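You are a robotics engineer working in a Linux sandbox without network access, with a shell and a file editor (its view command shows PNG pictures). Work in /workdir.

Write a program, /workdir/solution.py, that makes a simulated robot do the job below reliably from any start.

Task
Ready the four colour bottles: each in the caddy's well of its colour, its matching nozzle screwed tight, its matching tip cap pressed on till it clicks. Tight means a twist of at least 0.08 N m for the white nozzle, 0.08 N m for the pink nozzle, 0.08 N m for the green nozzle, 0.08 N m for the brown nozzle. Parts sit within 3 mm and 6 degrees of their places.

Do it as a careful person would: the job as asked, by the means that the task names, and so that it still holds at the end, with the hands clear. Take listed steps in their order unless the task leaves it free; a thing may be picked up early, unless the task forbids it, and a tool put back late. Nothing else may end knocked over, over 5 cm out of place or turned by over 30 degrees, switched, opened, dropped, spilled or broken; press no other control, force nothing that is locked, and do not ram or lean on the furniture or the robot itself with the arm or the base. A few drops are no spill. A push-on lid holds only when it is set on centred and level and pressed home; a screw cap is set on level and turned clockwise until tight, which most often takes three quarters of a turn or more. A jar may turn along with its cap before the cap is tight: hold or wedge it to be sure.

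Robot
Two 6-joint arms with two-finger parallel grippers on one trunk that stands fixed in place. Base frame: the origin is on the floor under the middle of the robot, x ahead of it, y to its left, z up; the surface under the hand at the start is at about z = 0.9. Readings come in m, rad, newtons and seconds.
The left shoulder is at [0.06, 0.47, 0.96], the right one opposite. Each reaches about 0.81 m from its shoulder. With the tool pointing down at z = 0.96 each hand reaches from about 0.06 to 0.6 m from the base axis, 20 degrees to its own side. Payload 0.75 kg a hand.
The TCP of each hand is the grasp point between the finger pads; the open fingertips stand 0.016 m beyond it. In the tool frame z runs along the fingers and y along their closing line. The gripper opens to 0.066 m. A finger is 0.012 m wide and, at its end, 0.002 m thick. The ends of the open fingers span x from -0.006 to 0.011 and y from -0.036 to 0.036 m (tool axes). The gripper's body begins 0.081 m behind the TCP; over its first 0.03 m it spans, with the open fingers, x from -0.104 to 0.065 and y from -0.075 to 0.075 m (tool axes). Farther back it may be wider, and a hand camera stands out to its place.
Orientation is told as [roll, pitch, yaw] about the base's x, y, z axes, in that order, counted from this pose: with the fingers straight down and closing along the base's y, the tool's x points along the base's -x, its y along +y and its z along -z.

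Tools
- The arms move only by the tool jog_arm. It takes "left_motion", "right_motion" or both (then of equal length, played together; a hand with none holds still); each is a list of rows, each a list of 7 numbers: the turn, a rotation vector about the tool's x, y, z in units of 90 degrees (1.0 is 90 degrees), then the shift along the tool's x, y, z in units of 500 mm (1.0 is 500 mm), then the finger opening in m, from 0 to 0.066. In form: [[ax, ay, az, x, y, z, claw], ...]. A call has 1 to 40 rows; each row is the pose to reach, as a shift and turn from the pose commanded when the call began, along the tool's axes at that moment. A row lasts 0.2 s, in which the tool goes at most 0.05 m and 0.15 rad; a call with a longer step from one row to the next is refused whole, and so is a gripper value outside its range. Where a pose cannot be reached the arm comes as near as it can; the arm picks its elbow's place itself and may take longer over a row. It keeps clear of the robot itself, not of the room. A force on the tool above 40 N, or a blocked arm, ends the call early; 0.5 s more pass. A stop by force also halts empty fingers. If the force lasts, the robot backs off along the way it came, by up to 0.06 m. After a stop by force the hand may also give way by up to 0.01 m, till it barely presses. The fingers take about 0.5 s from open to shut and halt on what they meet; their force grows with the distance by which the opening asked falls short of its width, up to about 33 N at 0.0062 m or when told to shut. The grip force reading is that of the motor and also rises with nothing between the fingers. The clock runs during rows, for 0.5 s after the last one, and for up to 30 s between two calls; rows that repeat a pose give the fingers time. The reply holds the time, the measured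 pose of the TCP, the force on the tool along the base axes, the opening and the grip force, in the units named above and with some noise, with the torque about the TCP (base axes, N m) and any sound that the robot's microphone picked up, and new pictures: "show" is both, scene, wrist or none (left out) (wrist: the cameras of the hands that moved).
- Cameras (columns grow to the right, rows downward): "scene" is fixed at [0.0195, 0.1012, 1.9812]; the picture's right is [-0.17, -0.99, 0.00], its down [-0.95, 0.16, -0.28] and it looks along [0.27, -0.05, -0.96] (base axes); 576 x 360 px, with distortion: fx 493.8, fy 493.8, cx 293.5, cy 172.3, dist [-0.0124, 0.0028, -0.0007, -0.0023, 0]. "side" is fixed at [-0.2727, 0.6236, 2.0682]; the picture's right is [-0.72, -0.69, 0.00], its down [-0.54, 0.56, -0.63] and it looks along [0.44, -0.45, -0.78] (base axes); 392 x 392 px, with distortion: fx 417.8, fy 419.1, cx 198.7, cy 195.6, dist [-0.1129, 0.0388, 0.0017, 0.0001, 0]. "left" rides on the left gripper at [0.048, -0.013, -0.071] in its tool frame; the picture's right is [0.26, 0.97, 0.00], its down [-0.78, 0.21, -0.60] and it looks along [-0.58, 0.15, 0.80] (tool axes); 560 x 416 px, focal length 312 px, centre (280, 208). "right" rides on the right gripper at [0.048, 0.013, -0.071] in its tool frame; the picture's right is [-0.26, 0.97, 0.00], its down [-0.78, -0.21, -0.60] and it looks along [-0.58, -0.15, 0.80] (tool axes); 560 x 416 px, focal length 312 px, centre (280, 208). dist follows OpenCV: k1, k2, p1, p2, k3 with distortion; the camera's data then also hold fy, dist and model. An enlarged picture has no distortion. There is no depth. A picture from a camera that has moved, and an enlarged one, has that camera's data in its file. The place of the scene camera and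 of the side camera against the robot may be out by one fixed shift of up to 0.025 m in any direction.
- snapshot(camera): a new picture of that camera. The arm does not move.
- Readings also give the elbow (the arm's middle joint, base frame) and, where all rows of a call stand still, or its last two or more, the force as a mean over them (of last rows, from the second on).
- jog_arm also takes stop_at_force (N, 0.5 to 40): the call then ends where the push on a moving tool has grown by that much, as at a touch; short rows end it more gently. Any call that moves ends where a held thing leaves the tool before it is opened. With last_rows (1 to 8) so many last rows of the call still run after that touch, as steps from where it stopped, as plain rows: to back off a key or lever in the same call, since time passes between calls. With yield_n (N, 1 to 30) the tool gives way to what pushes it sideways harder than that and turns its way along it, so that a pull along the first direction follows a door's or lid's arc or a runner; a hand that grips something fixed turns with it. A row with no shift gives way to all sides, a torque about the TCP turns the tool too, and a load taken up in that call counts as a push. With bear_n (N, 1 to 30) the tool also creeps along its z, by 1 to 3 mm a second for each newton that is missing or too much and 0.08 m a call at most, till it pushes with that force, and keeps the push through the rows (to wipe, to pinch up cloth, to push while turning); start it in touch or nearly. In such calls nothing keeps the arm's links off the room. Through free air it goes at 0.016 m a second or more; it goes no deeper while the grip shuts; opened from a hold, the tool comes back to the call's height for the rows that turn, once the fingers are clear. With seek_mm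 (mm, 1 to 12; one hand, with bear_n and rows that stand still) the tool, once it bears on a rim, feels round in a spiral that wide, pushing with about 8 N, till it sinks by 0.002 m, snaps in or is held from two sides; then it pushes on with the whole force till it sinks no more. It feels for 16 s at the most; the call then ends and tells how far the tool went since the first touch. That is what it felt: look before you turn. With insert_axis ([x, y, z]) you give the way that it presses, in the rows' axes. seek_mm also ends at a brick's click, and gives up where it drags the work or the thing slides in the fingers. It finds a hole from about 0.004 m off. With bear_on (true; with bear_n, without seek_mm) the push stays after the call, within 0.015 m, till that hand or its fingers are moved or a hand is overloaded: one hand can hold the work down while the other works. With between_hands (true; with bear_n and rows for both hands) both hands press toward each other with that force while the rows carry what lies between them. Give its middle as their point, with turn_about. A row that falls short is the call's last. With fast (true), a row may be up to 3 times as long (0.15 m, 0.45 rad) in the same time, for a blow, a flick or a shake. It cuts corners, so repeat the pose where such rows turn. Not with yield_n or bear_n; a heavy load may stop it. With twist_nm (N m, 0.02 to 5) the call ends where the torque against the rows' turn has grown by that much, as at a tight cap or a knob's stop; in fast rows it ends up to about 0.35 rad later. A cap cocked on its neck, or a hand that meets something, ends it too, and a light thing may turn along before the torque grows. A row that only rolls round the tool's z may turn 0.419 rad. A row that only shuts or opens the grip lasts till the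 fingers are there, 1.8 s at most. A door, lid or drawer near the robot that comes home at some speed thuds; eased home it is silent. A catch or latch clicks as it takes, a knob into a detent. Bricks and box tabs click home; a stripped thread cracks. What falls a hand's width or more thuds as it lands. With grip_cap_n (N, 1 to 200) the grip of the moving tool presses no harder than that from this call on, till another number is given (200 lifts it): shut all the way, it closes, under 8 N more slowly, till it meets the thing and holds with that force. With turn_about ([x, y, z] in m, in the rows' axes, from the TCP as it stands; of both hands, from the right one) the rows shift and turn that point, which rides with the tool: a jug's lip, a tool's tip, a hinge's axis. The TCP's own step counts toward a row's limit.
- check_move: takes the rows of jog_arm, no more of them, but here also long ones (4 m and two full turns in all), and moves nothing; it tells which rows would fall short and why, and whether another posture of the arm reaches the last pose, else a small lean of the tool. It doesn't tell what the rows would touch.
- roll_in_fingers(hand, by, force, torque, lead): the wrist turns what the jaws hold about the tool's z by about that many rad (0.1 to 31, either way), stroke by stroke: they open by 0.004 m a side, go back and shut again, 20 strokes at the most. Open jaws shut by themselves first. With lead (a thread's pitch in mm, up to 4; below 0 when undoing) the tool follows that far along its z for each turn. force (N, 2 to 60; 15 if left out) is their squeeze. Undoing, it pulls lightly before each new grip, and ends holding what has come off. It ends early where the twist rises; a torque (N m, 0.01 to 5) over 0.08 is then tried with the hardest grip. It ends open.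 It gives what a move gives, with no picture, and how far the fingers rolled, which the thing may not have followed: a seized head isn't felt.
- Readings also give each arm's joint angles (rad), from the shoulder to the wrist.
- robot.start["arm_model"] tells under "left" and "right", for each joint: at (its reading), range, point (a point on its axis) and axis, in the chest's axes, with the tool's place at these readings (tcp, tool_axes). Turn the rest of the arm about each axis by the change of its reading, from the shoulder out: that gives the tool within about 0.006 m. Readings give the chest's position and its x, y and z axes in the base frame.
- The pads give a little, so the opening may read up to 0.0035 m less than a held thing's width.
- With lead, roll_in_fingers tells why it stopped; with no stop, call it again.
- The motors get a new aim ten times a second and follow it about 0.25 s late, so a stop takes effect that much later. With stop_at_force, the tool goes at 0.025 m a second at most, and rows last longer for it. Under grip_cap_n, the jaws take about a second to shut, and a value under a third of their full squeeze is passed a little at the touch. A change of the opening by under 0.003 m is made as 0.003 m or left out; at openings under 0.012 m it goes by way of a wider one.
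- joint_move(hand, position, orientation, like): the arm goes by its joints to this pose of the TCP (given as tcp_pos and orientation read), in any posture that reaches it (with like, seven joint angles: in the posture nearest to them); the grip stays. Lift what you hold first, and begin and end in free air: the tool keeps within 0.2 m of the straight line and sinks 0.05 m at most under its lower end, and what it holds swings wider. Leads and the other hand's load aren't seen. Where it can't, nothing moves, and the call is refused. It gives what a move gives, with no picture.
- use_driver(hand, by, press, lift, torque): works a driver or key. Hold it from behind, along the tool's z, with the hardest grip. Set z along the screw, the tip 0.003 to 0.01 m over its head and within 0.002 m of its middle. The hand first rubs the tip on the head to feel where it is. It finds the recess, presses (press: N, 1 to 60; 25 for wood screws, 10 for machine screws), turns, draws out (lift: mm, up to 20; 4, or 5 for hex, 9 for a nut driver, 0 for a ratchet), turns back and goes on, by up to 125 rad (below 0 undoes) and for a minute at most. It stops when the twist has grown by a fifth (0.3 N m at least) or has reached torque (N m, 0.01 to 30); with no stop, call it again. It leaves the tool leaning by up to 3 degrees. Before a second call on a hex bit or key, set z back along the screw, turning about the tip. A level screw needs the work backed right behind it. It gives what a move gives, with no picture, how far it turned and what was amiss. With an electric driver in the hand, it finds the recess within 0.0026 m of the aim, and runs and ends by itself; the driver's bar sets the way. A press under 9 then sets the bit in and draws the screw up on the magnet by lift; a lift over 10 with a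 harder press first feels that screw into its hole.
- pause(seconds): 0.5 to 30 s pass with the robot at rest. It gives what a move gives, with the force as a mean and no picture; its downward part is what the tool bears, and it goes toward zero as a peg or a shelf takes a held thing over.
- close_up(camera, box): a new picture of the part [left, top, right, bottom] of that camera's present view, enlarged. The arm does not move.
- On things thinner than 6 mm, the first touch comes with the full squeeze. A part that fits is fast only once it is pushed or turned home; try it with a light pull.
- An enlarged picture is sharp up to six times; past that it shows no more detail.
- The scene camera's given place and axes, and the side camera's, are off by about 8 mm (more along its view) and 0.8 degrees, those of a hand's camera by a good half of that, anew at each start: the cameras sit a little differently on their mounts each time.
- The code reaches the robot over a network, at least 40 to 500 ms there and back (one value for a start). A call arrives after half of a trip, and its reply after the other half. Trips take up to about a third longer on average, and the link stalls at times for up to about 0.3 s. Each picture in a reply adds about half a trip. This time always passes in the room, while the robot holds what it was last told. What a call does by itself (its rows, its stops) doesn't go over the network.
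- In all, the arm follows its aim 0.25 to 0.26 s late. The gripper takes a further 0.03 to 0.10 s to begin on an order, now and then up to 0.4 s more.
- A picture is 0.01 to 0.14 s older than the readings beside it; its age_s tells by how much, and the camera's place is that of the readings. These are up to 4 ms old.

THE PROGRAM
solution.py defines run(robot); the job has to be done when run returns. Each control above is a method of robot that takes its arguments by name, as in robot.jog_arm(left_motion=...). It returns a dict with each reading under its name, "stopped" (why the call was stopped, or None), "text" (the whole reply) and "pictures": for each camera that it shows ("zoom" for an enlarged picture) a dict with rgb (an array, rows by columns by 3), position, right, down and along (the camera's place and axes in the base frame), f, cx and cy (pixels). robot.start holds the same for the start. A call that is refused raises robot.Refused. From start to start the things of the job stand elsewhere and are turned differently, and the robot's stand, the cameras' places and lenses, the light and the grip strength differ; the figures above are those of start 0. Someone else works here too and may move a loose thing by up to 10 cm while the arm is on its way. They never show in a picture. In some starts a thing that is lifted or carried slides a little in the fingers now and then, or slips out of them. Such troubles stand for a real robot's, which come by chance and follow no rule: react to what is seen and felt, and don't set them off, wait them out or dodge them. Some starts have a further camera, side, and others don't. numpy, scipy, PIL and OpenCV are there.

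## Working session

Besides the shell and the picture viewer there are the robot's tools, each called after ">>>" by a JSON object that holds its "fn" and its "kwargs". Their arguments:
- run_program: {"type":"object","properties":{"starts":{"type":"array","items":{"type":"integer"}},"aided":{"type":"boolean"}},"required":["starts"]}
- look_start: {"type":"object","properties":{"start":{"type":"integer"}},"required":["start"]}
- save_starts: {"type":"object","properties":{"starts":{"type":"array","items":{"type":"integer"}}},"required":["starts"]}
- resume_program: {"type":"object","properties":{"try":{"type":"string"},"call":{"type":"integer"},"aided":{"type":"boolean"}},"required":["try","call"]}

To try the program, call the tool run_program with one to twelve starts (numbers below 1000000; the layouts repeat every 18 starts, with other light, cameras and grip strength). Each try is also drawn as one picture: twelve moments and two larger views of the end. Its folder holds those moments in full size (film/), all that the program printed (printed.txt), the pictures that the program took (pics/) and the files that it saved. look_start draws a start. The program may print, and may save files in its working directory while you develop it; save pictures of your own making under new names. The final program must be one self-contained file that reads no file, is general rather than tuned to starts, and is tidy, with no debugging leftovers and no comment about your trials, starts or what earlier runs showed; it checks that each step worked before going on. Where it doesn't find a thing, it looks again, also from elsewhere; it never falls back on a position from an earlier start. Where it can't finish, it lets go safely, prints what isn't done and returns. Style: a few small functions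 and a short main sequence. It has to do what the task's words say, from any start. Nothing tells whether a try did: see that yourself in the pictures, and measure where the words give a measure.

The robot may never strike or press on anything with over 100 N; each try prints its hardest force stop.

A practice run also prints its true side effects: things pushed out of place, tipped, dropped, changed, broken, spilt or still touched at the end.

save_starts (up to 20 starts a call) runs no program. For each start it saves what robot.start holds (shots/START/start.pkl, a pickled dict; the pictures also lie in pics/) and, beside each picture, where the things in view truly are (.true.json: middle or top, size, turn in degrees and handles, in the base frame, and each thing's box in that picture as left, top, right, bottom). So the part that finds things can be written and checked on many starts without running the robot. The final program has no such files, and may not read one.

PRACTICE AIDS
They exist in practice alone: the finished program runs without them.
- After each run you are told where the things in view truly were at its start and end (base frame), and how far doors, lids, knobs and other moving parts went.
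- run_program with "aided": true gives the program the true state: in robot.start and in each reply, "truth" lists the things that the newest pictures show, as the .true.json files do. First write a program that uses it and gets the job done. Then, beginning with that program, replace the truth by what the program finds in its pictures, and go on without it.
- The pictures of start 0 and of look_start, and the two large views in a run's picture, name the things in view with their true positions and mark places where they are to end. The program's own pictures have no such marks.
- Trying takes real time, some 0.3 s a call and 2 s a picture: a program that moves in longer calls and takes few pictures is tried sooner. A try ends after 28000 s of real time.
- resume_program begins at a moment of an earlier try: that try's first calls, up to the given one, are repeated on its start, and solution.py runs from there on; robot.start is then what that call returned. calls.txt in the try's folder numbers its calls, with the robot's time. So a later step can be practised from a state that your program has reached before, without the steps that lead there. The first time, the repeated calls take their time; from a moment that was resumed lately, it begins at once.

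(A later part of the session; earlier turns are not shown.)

View /workdir/v/m.png

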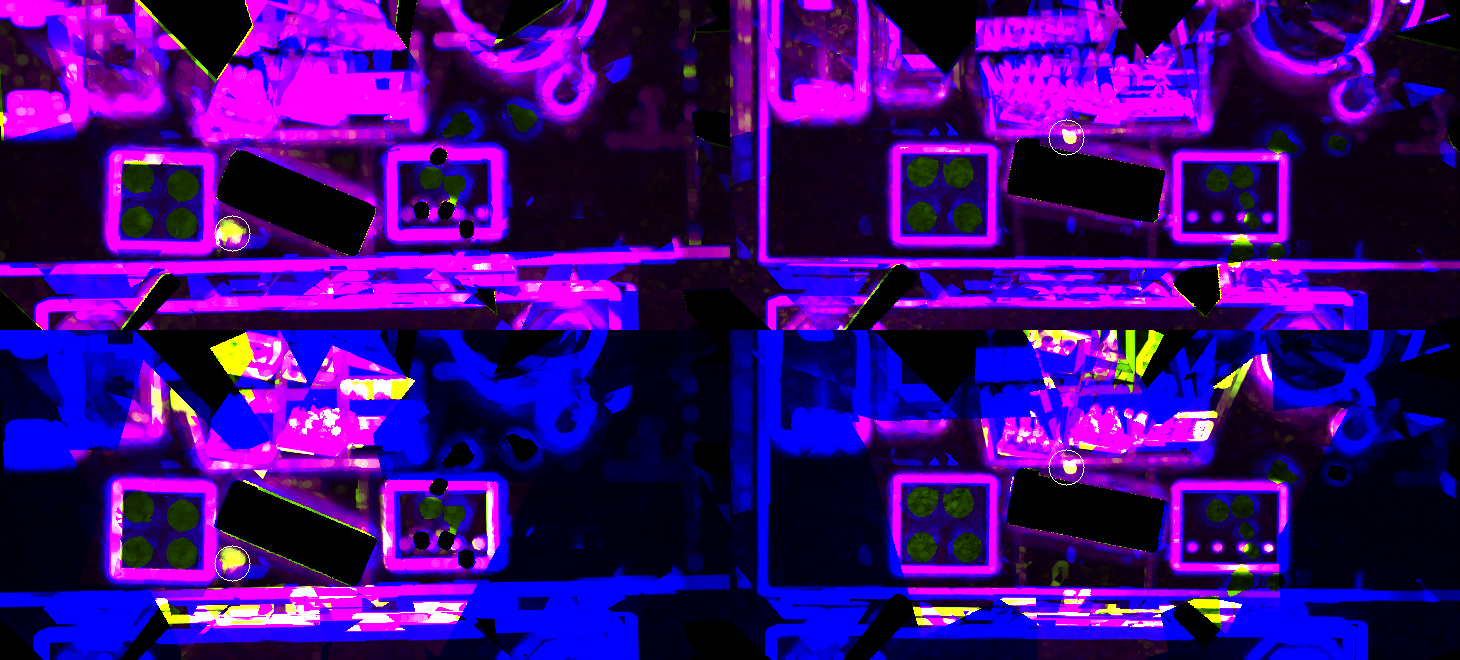

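```bash
cd /workdir && ls && wc -l src/* && cat build.sh && cat src/h_job.py src/z_main.py
```

```text
__pycache__
build.sh
dev
ev.sh
layouts.pkl
lg.sh
mont.py
off.py
old
pics
plot.py
poses.pkl
reach.py
runs
shots
solution.py
src
start0
tools_truth.py
v
  154 src/a_geometry.py
  234 src/b_views.py
  172 src/b_views2.py
  166 src/c_arm.py
   72 src/e_maps.py
  268 src/f_scene.py
  238 src/g_calib.py
  326 src/h_job.py
   12 src/z_main.py
 1642 total
#!/bin/bash
# build.sh experiment.py... : library + development helpers + the experiment;  build.sh : the final program
cd /workdir
if [ $# = 0 ]; then cat src/*.py > solution.py; else cat src/*.py dev/head.py "$@" > solution.py; fi
python3 -m py_compile solution.py; python3 -m pyflakes solution.py 2>/dev/null | grep -i "undefined" ; true


# ---------------------------------------------------------------- moving a part

FEELING = np.array([(0, 0), (2, 0), (-2, 0), (0, 0), (0, 2), (0, -2), (4, 0), (-4, 0)]) / 1000


def close_in(arm, tool):
    """Move straight along the fingers to a pose, having settled short of it."""
    way = unit(tool[:3, 2] - UP / 2)
    arm.settle(backed(tool, 0.03), way, 0.003, 2)
    arm.settle(backed(tool, 0.013), way, 0.001, 3)
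    arm.glide(tool, 0.004)


def let_go(arm):
    """Stop pushing, open the fingers and draw them back."""
    arm.ease()
    arm.grip(min(max(arm.hold.opening, arm.width + 0.005), OPEN))
    arm.held = None
    arm.glide(backed(arm.tool))
    arm.hold = None


def pick(scene, arm, part, hold):
    """Take a part, after a last look at it, and lift it."""
    planned, tool = part.T, best_way(scene, arm, part, part.T, hold)[1]
    travel(scene, arm, backed(tool), hold.opening)
    if not observe(scene, arm, part):
        part.lose()
        raise Trouble(f"the {part} is no longer where it was")
    arm.hold, arm.heard = copy.copy(hold), ""
    close_in(arm, part.T @ inv(planned) @ tool)
    arm.grip(0)
    if abs(arm.width + 0.001 - hold.width) > 0.003:
        part.lose()
        raise Trouble(f"the fingers missed the {part}")
    arm.held, part.seated, part.turned = part, False, 0
    arm.glide(shifted(arm.tool, UP * 0.03), 0.01)
    check_hold(arm)


def hover(scene, arm, goal, height):
    """Carry the held part to a height above the goal, and see how it then sits in the fingers."""
    for _ in range(2):
        tool = best_way(scene, arm, arm.held, goal, arm.hold)[1]
        if tool is None:
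            raise Trouble(f"the {arm.held} cannot be set down as it is held")
        travel(scene, arm, shifted(tool, UP * height))
        check_hold(arm)
        if angle(arm.held.T[:3, 2], goal[:3, 2]) < 7 * DEG:
            return


def poise(arm, goal, height, *settling):
    """Bring the held part to rest at a height above the goal; returns the tool pose that has it at the goal."""
    R = turn(np.cross((arm.goal @ arm.hold.H)[:3, 2], goal[:3, 2])) @ arm.goal[:3, :3]
    tool = pose(R, goal[:3, 3] - R @ arm.hold.H[:3, 3])
    arm.settle(shifted(tool, UP * height), -UP, *settling)
    arm.held.T = arm.tool @ arm.hold.H
    return tool


def lower(arm, goal, sunk):
    """Lower the held part to the goal, with no push till it is past the rim; returns how far above it it stays."""
    tool = poise(arm, goal, sunk + 0.004)
    arm.glide(shifted(tool, UP * max(sunk - 0.009, 0)), 0.003)
    if arm.tool[2, 3] < arm.goal[2, 3] + 0.0055:
        for force in (0, 4, 8):
            if arm.tool[2, 3] > tool[2, 3] + 0.0012:
                arm.glide(shifted(tool, -UP * 0.001), 0.004, push=-UP * force)
    arm.held.T = arm.tool @ arm.hold.H
    return arm.held.T[2, 3] - goal[2, 3]


def set_down(scene, arm, rest):
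    """Set the held part down on the table."""
    hover(scene, arm, rest, 0.02)
    poise(arm, rest, 0.012, 0.003)
    lower(arm, rest, 0)
    arm.held.T = rest
    let_go(arm)


def set_in(scene, arm):
    """Set the held part into its place and keep hold of it; if it meets a rim, try a little to each side."""
    part, sunk = arm.held, arm.held.shape.sunk
    guess = part.seat and scene.fast(part.seat)
    for farther, aside in FEELING:
        hover(scene, arm, scene.place_of(part), sunk + 0.018)
        poise(arm, scene.place_of(part), sunk + 0.011, 0.003)
        if part.seat:
            part.seat.T = guess
            observe(scene, arm, part.seat, SEATED)
        sight = unit((part.middle - (arm.tool @ arm.mount)[:3, 3]) * [1, 1, 0])
        if lower(arm, shifted(scene.place_of(part), farther * sight + aside * np.cross(UP, sight)), sunk) < 0.004:
            part.T, part.seated = scene.place_of(part), True
            return
        arm.glide(shifted(arm.tool, UP * 0.015))
    raise Trouble(f"the {part} does not go into its place")


def bring(scene, part):
    """Take a part to its place, by way of the table if need be; returns the arm that has it there."""
    for _ in range(4):
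        find(scene, part)
        arm, hold, rest = plan(scene, part)
        pick(scene, arm, part, hold)
        if rest is None:
            set_in(scene, arm)
            return arm
        set_down(scene, arm, rest)
    raise Trouble(f"the {part} cannot be brought to its place")


def sits(scene, arm, part):
    """Whether a part is seen upright in its place; None if it is not seen at all."""
    place = part.T = scene.place_of(part)
    if not observe(scene, arm, part, RESTING if part.shape is CAP else ASKEW):
        return None
    off, upright = part.middle - part.shape.middle(place), angle(part.T[:3, 2], UP) < 9 * DEG
    return bool(norm(off[:2]) < 0.005 and -0.008 < off[2] < 0.004 and upright)


def confirm(scene, part, *arms):
    """See that a part sits in its place: with these arms as they stand, then with each arm from above."""
    spot, seen = part.middle, None
    for arm in itertools.chain(arms, (look_at(scene, part.shape, spot, arm) for arm in scene.by_distance(spot))):
        verdict = sits(scene, arm, part)
        if verdict:
            return
        seen = seen if verdict is None else part.T
    part.lose()
    part.T = seen
    raise Trouble(f"the {part} does not sit in its place")


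def seat(scene, part):
    """Bring a part to its place unless it is there, let go of it, and see that it stays there."""
    if part.seated:
        return confirm(scene, part)
    arm = bring(scene, part)
    let_go(arm)
    confirm(scene, part, arm)


# ---------------------------------------------------------------- screwing and pressing

THREAD, TIGHT = 540 * DEG, 0.08


def longest_stroke(scene, part):
    """The arm and the hold that turn a nozzle farthest in one go, and the spins that it passes, clockwise."""
    strokes = []
    for arm, hold in itertools.product(scene.arms, [hold for hold in holds(NOZZLE) if hold.lean < 0.8]):
        spins, run, last = -np.arange(70) * 7.9 * DEG, [], None
        for spin in spins:
            tool = spun(scene.fast(part), spin) @ inv(hold.H)
            tools = [tool, backed(tool), shifted(backed(tool), UP * 0.008)]
            cost, q = effort(scene, arm, tools, hold.opening, part), arm.reach(tool)
            run = [] if cost > 4 else (run[-18:] if run and abs(q - last).max() < 0.35 else []) + [(spin, cost)]
            last = q
            if len(run) > 2:
                worth = len(run) - 18 * hold.lean - 2.5 * np.mean([cost for spin, cost in run])
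                strokes.append((worth, arm, hold, np.array([spin for spin, cost in run])))
    if not strokes:
        raise Trouble(f"the {part} cannot be turned from any side")
    return max(strokes, key=lambda stroke: stroke[0])[1:]


def stroke(arm, part, tools, push):
    """Grip, push, turn through the tool poses and open; returns the last one reached and whether the twist rose."""
    miss = tools[0][:3, 3] - arm.tool[:3, 3]
    if norm(miss) > 0.002:
        arm.follow([shifted(tools[0], miss)])
    arm.grip(0)
    if abs(arm.width + 0.001 - arm.hold.width) > 0.003:
        part.turned = 0
        raise Trouble(f"the fingers missed the {part}")
    arm.follow(tools[:1] * 2, push)
    try:
        arm.follow(tools + tools[-1:], push, twist_nm=TIGHT * 1.25)
    except Stopped as stop:
        if "torque grew" not in str(stop):
            raise
    reached, tight = np.argmin([norm(between(arm.tool, T)[:3]) for T in tools]), bool(arm.reply["stopped"])
    arm.ease()
    arm.grip(arm.hold.opening)
    return reached, tight


def screw(scene, part):
    """Turn a nozzle clockwise till it is tight, pressing the bottle into its well so that it cannot turn along."""
    arm, hold, spins = longest_stroke(scene, part)

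    def tool(spin, turned):
        rise = 0.002 + NOZZLE.draw * max(1 - turned / THREAD, 0)
        return spun(shifted(scene.fast(part), UP * rise), spin) @ inv(hold.H)

    travel(scene, arm, backed(tool(spins[0], part.turned)), hold.opening)
    observe(scene, arm, part)
    arm.hold, limit, stops = hold, max(part.turned, THREAD) + 450 * DEG, 0
    close_in(arm, tool(spins[0], part.turned))
    while stops < (2 if part.turned > 0.9 * THREAD else 4) and part.turned < limit:
        push = (scene.caddy[:3, 0] / 5 - UP) * np.interp(part.turned / THREAD, (0.6, 1, 1.6), (15, 19, 25))
        reached, tight = stroke(arm, part, [tool(spin, part.turned + spins[0] - spin) for spin in spins], push)
        part.turned, stops = part.turned + spins[0] - spins[reached], (stops * (reached < 4) + 1) * tight
        arm.follow([tool(spin, part.turned) for spin in spins[reached::-1]])
    let_go(arm)
    part.T = scene.fast(part)
    drawn = observe(scene, arm, part) and part.T[2, 3] < scene.fast(part)[2, 3] + NOZZLE.draw / 2
    if stops < 2 or not (drawn or part.turned > 0.9 * THREAD):
        raise Trouble(f"the {part} is not tight yet")


def press(arm, slip):
    """Push straight down, harder and harder, till a click is heard or the hand sinks by slip."""
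    tool = arm.tool
    for force in (9, 14, 17, 20, 23, 27, 32):
        if "snap" not in arm.heard and arm.tool[2, 3] > tool[2, 3] - slip:
            arm.follow([tool] * 3, -UP * force)
    arm.ease()
    return "snap" in arm.heard


def press_top(scene, part):
    """Press on a cap with a level face of the shut fingers, which keeps it from tilting, till it clicks."""
    faces = [Hold((CAP.length + 0.0064, 0, 0.008, 0.03), 78 * DEG, 0), Hold((CAP.length, 0, 0, 0.03), 0, 0, 0.5),
             Hold((CAP.length + 0.0076, 0, 0.009, 0.03), 71 * DEG, np.pi, 1)]
    ways = costs(scene, part, scene.fast(part), itertools.product(scene.arms, faces))
    if not ways:
        raise Trouble(f"the {part} cannot be pressed")
    arm, hold = sorted(ways, key=ways.get)[part.presses % len(ways)]
    tool, before = best_way(scene, arm, part, scene.fast(part), hold)[1], CAP.middle(scene.fast(part))
    travel(scene, arm, shifted(tool, UP * 0.022), hold.opening)
    observe(scene, arm, part)
    tool = shifted(tool, part.middle - before)
    arm.grip(0)
    arm.hold, arm.heard, part.presses = hold, "", part.presses + 1
    arm.settle(shifted(tool, UP * 0.014), -UP, 0.003)
    arm.settle(shifted(tool, UP * 0.006), -UP)
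    arm.glide(shifted(tool, -UP * 0.002), 0.003)
    clicked = press(arm, 0.008)
    arm.glide(shifted(arm.tool, UP * 0.02))
    let_go(arm)
    if not clicked:
        raise Trouble(f"the {part} did not click")


# ---------------------------------------------------------------- the job

def ready_bottle(scene, part):
    follow_caddy(scene)
    seat(scene, part)


def ready_nozzle(scene, part):
    if part.turned < 90 * DEG:
        seat(scene, part)
    screw(scene, part)


def ready_cap(scene, part):
    if part.seated:
        confirm(scene, part)
    else:
        arm = bring(scene, part)
        clicked = press(arm, 0.004)
        part.seated = clicked or bool(sits(scene, arm, part))
        if not part.seated:
            raise Trouble(f"the {part} is not on the nozzle's tip")
        let_go(arm)
        if clicked:
            return
    press_top(scene, part)


def put_aside(scene, arm):
    """Set the held part down on a free spot, in whatever way suits the hold."""
    part = arm.held
    arm.glide(shifted(arm.tool, UP * 0.03))
    check_hold(arm)
    rests = [part.shape.resting(spot, tilt, azimuth * DEG) for spot in free_spots(scene, part)
             for tilt in part.shape.tilts[:2] for azimuth in range(0, 360, 45 if tilt else 360)]
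    if not rests:
        raise Trouble(f"there is no room for the {part}")
    set_down(scene, arm, min(rests, key=lambda T: best_way(scene, arm, part, T, arm.hold)[0] + 3 * angle(T[:3, 2], UP)))


def recover(scene):
    """After a mishap: put down what is still held, note what was dropped, and free the hands."""
    for arm in scene.arms:
        part = arm.held
        if part and not part.seated:
            part.T = arm.tool @ arm.hold.H
            try:
                arm.grip(0)
                if arm.gripping:
                    put_aside(scene, arm)
            except Trouble as trouble:
                print(trouble)
            if norm((part.middle - scene.place_of(part)[:3, 3])[:2]) < 0.012:
                part.T, part.seated = scene.place_of(part), True
            else:
                part.lose()
        if arm.hold:
            let_go(arm)


def attempt(scene, step, *things, tries=3):
    """Do a step, recovering and trying again after a mishap; tells whether it worked."""
    for _ in range(tries):
        try:
            recover(scene)
            step(scene, *things)
            return True
        except Exception as trouble:
            print(trouble)
            if "force" in str(trouble):
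                scene.bumps += [arm.tool for arm in scene.arms]
    return False


def park(scene):
    for arm in scene.arms:
        travel(scene, arm, arm.home, OPEN)


def run(robot):
    scene = Scene(robot)
    if attempt(scene, calibrate, tries=2) and attempt(scene, take_stock, tries=2):
        for shape, step in ((BOTTLE, ready_bottle), (NOZZLE, ready_nozzle), (CAP, ready_cap)):
            for part in [scene.parts[shape, colour] for colour in COLOURS[::-1]] * 3:
                if not part.done and (part.seat is None or part.seat.done or part.seat.turned > THREAD):
                    part.done = attempt(scene, step, part)
    attempt(scene, park)
    undone = [str(part) for part in scene.parts.values() if not part.done]
    print("Not done: " + ", ".join(undone) if undone else "All four bottles are ready.")
```

```bash
cd /workdir && cat src/a_geometry.py src/c_arm.py
```

```text
"""Ready four colour bottles: bottles into the caddy, nozzles screwed tight, tip caps clicked on.

Each hand is first calibrated on its own fingers and on the caddy. Things are found by fitting
their shapes to the pictures of the hand cameras, and are looked at again before and after each step.
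Lengths are in m, angles in rad, poses are 4 x 4 matrices in the base frame.
"""
import copy
import itertools

import cv2
import numpy as np
from numpy.linalg import inv, norm
from scipy.optimize import least_squares
from scipy.spatial.transform import Rotation

X, Y, UP = np.eye(3)
DEG = np.pi / 180
COLOURS = ("white", "pink", "green", "brown")
TABLE = 0.9


class Trouble(Exception):
    """A step did not work out."""


class Stopped(Trouble):
    """The robot ended a move early."""


# ---------------------------------------------------------------- geometry

def unit(v):
    return np.asarray(v, float) / norm(v, axis=-1, keepdims=True)


def turn(vector):
    return cv2.Rodrigues(np.asarray(vector, float))[0]


def rotvec(R):
    return Rotation.from_matrix(R).as_rotvec()


def pose(R=np.eye(3), p=(0, 0, 0)):
    T = np.eye(4)
    T[:3, :3], T[:3, 3] = R, p
    return T


def apply(T, points):
    return np.asarray(points) @ T[:3, :3].T + T[:3, 3]


def shifted(T, by):
    return pose(T[:3, :3], T[:3, 3] + by)


def nudged(T, step):
    """T turned by step[:3] about its own origin and shifted by step[3:]."""
    return pose(turn(step[:3]) @ T[:3, :3], T[:3, 3] + step[3:])


def between(A, B):
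    """The step that nudges A into B."""
    return np.r_[rotvec(B[:3, :3] @ A[:3, :3].T), B[:3, 3] - A[:3, 3]]


def line(A, B, step, arc):
    """Poses from A (left out) to B, no farther apart than this step and arc."""
    way = between(A, B)
    count = int(max(norm(way[:3]) / arc, norm(way[3:]) / step)) + 1
    return [nudged(A, way * k / count) for k in range(1, count + 1)]


def angle(a, b):
    return np.arccos(np.clip(unit(a) @ unit(b), -1, 1))


def heading(azimuth):
    return np.array([np.cos(azimuth), np.sin(azimuth), 0])


def azimuth_of(v):
    return np.arctan2(v[1], v[0])


def frame(axis, p=(0, 0, 0)):
    """A pose whose z is the given axis."""
    z = unit(axis)
    x = unit(np.cross(Y if abs(z[1]) < 0.9 else X, z))
    return pose(np.stack([x, np.cross(z, x), z], 1), p)


def leaning(azimuth, tilt, roll=0.0):
    """Axes of a tool whose fingers lean from straight down toward the azimuth."""
    return turn(UP * azimuth) @ turn(Y * (np.pi - tilt)) @ turn(UP * roll)


# ---------------------------------------------------------------- kinematics

UPPER_ARM, FOREARM, HAND = np.array([0.0596, 0, 0.3]), 0.3, 0.1997
LOWEST = np.array([-1.9, -1.815, 0.5, -3.054, 0.15, -3.054])
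HIGHEST = np.array([1.9, 1.221, 3.106, 3.054, 2.199, 3.054])
STIFFNESS = np.array([43, 250, 235, 67, 80, 16])


def forward(shoulder, q, links=False):
    """The tool's pose at these joint angles; with links, also the elbow and the wrist."""
    upper = turn(UP * q[0]) @ turn(Y * q[1])
    fore = upper @ turn(Y * q[2])
    R = fore @ turn(UP * q[3]) @ turn(Y * q[4]) @ turn(UP * q[5])
    elbow = shoulder + upper @ UPPER_ARM
    wrist = elbow + fore[:, 2] * FOREARM
    T = pose(R, wrist + R[:, 2] * HAND)
    return (T, elbow, wrist) if links else T


def inverse(shoulder, T):
    """Joint angles for a pose, with the wrist bent forward; the arm is stretched out if the pose is too far."""
    wrist = T[:3, 3] - T[:3, 2] * HAND - shoulder
    upper, crank = norm(UPPER_ARM), np.arctan2(UPPER_ARM[0], UPPER_ARM[2])
    bend = (wrist @ wrist - upper ** 2 - FOREARM ** 2) / (2 * upper * FOREARM)
    bend, swing = np.arccos(np.clip(bend, -1, 1)), np.arctan2(wrist[1], wrist[0])
    lift = (np.arctan2(norm(wrist[:2]), wrist[2]) - crank
            - np.arctan2(FOREARM * np.sin(bend), upper + FOREARM * np.cos(bend)))
    M = (turn(UP * swing) @ turn(Y * (lift + bend + crank))).T @ T[:3, :3]
    return np.array([swing, lift, bend + crank, np.arctan2(M[1, 2], M[0, 2]),
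                     np.arccos(np.clip(M[2, 2], -1, 1)), np.arctan2(M[2, 1], -M[2, 0])])


def leeway(q):
    """How far the joints stay from their limits, from a straight elbow or wrist, and from folding over the shoulder."""
    ahead = (turn(Y * q[1]) @ UPPER_ARM)[0] + FOREARM * np.sin(q[1] + q[2])
    return min((q - LOWEST).min(), (HIGHEST - q).min(), 4 * (ahead - 0.06))


def sag(shoulder, q):
    """How far the soft joints hang below their command under the arm's own weight."""
    T, elbow, wrist = forward(shoulder, q, links=True)
    ahead = heading(q[0])
    hand = (T[:3, :3] @ [-0.01, 0, 0.08]) * 0.7
    at_elbow = (wrist - elbow) * 1.075 + hand
    at_shoulder = (elbow - shoulder) * 2.0 + at_elbow
    torque = 9.81 * np.cross(hand, -UP)
    roll = unit(wrist - elbow)
    pitch = turn(roll * q[3]) @ np.cross(UP, ahead)
    return np.array([0, 0.030 * at_shoulder @ ahead, 0.034 * at_elbow @ ahead,
                     0.015 * torque @ roll, 0.012 * torque @ pitch, 0])


def windup(shoulder, q, force):
    """How far the commands must lead the soft joints for the tool to push with this force."""
    slopes = [forward(shoulder, q + step)[:3, 3] - forward(shoulder, q)[:3, 3] for step in np.eye(6) * 1e-4]
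    return np.dot(slopes, force) * 1e4 / STIFFNESS


# ---------------------------------------------------------------- an arm

OPEN = 0.066
FRICTION = np.array([0.003, 0.007, 0.006, 0.002, 0.002, 0.002])


class Arm:
    """One arm: its calibration, where its tool truly is, and its moves."""

    def __init__(self, robot, side):
        self.robot, self.side, self.sign = robot, side, 1 if side == "right" else -1
        self.shoulder = np.add(robot.start["chest position"], robot.start["arm_model"][side]["point"][1])
        self.signs = np.array([self.sign, 1, 1, self.sign, 1, self.sign])
        look = unit([-0.5767, -0.1529 * self.sign, 0.8025])
        right = unit(np.cross([-0.7757, -0.2056 * self.sign, -0.5966], look))
        self.mount = pose(np.stack([right, np.cross(look, right), look], 1), [0.04804, 0.01275 * self.sign, -0.0709])
        lens = robot.start["pictures"][side]
        ahead = np.subtract(lens["position"], robot.start[side + "_tcp_pos"]) @ lens["along"] - self.mount[:3, 3] @ look
        self.listed_mount = shifted(self.mount, look * ahead * (abs(ahead) > 0.001))
        self.home = pose(leaning(0, 0), [0.27, -0.47 * self.sign, 1.17])
        self.offsets, self.biases, self.gains = np.zeros(11), [], 1.0
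        self.opening, self.held, self.hold, self.heard = OPEN, None, None, ""
        self.read(robot.start)
        self.relax()

    def read(self, reply):
        self.reply, value = reply, lambda name: np.array(reply[f"{self.side}_{name}"])
        self.joints = value("joint angles")[[0, 1, 3, 4, 5, 6]] * self.signs
        self.width = float(value("gripper_width"))
        self.heard += "".join(reply["text"].split("heard")[1:])
        self.reading = pose(Rotation.from_euler("xyz", value("orientation")).as_matrix() @ np.diag([-1, 1, -1]),
                            value("tcp_pos"))
        if self.side in reply.get("pictures", {}):
            self.biases.append(between(self.reading, self.tool_of(reply["pictures"][self.side])))
        if self.biases:
            self.reading = nudged(self.reading, np.mean(self.biases, 0))

    def relax(self):
        """Take the command to be where the arm now hangs, as it is after a stop."""
        self.aim = forward(self.shoulder, self.joints - sag(self.shoulder, self.joints))
        self.goal, self.lead, self.trim = self.tool, np.zeros(6), np.zeros(3)

    def tool_of(self, picture):
        return camera_pose(picture) @ inv(self.listed_mount)

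    def base(self, offsets):
        return pose(turn(np.r_[offsets[6:8], 0]), self.shoulder + offsets[8:]) @ pose(p=-self.shoulder)

    def corrected(self, reading, joints, offsets):
        """The true pose for a reading, given the errors of the six joints and of the arm's base."""
        return (self.base(offsets) @ forward(self.shoulder, joints + offsets[:6])
                @ inv(forward(self.shoulder, joints)) @ reading)

    @property
    def tool(self):
        return self.corrected(self.reading, self.joints, self.offsets)

    @property
    def posture(self):
        return self.joints + self.offsets[:6]

    @property
    def gripping(self):
        return self.opening == 0 and self.width > 0.003

    def reach(self, T):
        return inverse(self.shoulder, inv(self.base(self.offsets)) @ T)

    def tool_at(self, q):
        return self.base(self.offsets) @ forward(self.shoulder, q)

    def leeway(self, q):
        return min(leeway(q), leeway(q - self.offsets[:6]))

    def command(self, T, push=np.zeros(3)):
        """The joint angles to ask for so that the tool truly comes to T and pushes with a force."""
        q = self.reach(shifted(T, self.trim))
        return q - self.offsets[:6] - sag(self.shoulder, q) + windup(self.shoulder, q, push)

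    def send(self, aims, **options):
        """Jog through commanded poses."""
        aims = [T for A, B in zip([self.aim] + aims, aims) for T in line(A, B, 0.045, 0.14)]
        for start in range(0, len(aims), 21):
            steps = [inv(self.aim) @ T for T in aims[start:start + 21]]
            rows = [[*rotvec(S[:3, :3]) / (90 * DEG), *S[:3, 3] / 0.5, self.opening] for S in steps]
            self.read(self.robot.jog_arm(**{self.side + "_motion": np.array(rows).tolist()}, **options))
            self.aim = self.aim @ steps[-1]
            if self.reply["stopped"]:
                self.relax()
                raise Stopped(f"the {self.side} arm was {self.reply['stopped']}")

    def follow(self, path, push=np.zeros(3), **options):
        """Move through these true poses, leading each joint by its friction."""
        commands, aims = [self.command(self.goal)] + [self.command(T, push) for T in path], []
        for last, q in zip(commands, commands[1:]):
            self.lead = np.clip(self.lead + 4 * (q - last), -FRICTION, FRICTION)
            aims.append(forward(self.shoulder, q + self.lead))
        self.goal = path[-1]
        self.send(aims, **options)

    def glide(self, goal, step=0.012, **options):
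        self.follow(line(self.goal, goal, step, 0.11), **options)

    def ease(self):
        """Stop pushing, and stay where the tool has come to."""
        self.goal = self.tool
        self.follow([self.goal] * 2)

    def settle(self, goal, way, tolerance=0.0007, tries=5):
        """Run up to the goal along a way, always alike so that the joints' friction repeats, till the miss is gone."""
        for length in (0.012, 0.018, 0.024, 0.03):
            run = self.command(goal) - self.command(shifted(goal, -way * length))
            run = np.copysign(np.maximum(abs(run), 3 * FRICTION) + 2 * FRICTION, run)
            if self.tool_at(self.reach(goal) - run)[2, 3] > goal[2, 3] + 0.008:
                break
        for _ in range(tries):
            self.goal, self.lead = goal, np.copysign(FRICTION, run)
            q = self.command(goal) + self.lead
            self.send([forward(self.shoulder, q - run * back) for back in (1, 1, 0.6, 0.3, 0.1, 0)])
            miss = goal[:3, 3] - self.tool[:3, 3]
            self.trim = np.clip(self.trim + miss * (0.9 if norm(miss) > 0.002 else 0.5), -0.012, 0.012)
            if norm(np.cross(miss, way)) < tolerance and abs(miss @ way) < 2.5 * tolerance:
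                return

    def swing(self, goal):
        """Go to a pose by the joints, into the usual posture."""
        q = self.command(goal)
        T = forward(self.shoulder, q)
        angles = Rotation.from_matrix(T[:3, :3] * [-1, 1, -1]).as_euler("xyz")
        self.read(self.robot.joint_move(hand=self.side, position=T[:3, 3].tolist(), orientation=angles.tolist(),
                                        like=np.insert(q * self.signs, 2, 0).tolist()))
        self.aim, self.goal = T, goal

    def grip(self, opening, **options):
        self.opening = opening
        self.send([self.aim] * 2, **options)

    def view(self, picture):
        tool = self.corrected(self.tool_of(picture), self.joints, self.offsets)
        view = View(picture, tool @ self.mount, self.gains)
        hide_fingers(view, tool, self.width)
        view.arm, view.reading, view.joints = self, self.tool_of(picture), self.joints
        return view

    def look(self):
        return self.view(self.robot.snapshot(camera=self.side)["pictures"][self.side])

    def zoom(self, points):
        """An enlarged picture of where these points lie."""
        lens = self.robot.start["pictures"][self.side]
        pixels, size = View(lens, self.tool @ self.mount).project(points), np.array(np.shape(lens["rgb"])[1::-1])
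        low, high = np.clip(pixels.min(0), 0, size), np.clip(pixels.max(0), 0, size)
        half = size / 2 * np.clip(((high - low + 30) / size).max(), 1 / 5, 1)
        middle = np.clip((low + high) / 2, half, size - half)
        box = np.r_[middle - half, middle + half].round().astype(int).tolist()
        return self.view(self.robot.close_up(camera=self.side, box=box)["pictures"]["zoom"])

    def vantages(self, eye, target):
        """Tool poses, handiest first, that put the camera at eye with the target clear of the fingers."""
        ray = frame(self.mount[:3, :3] @ [0, -0.15, 1], self.mount[:3, 3])
        poses = [frame(np.subtract(target, eye), eye) @ pose(turn(UP * spin)) @ inv(ray)
                 for spin in np.arange(0, 360, 15) * DEG]
        return sorted((T for T in poses if self.leeway(self.reach(T)) > 0.12),
                      key=lambda T: norm(self.reach(T)[3:] - self.joints[3:]) + abs(self.reach(T)[3]))
```

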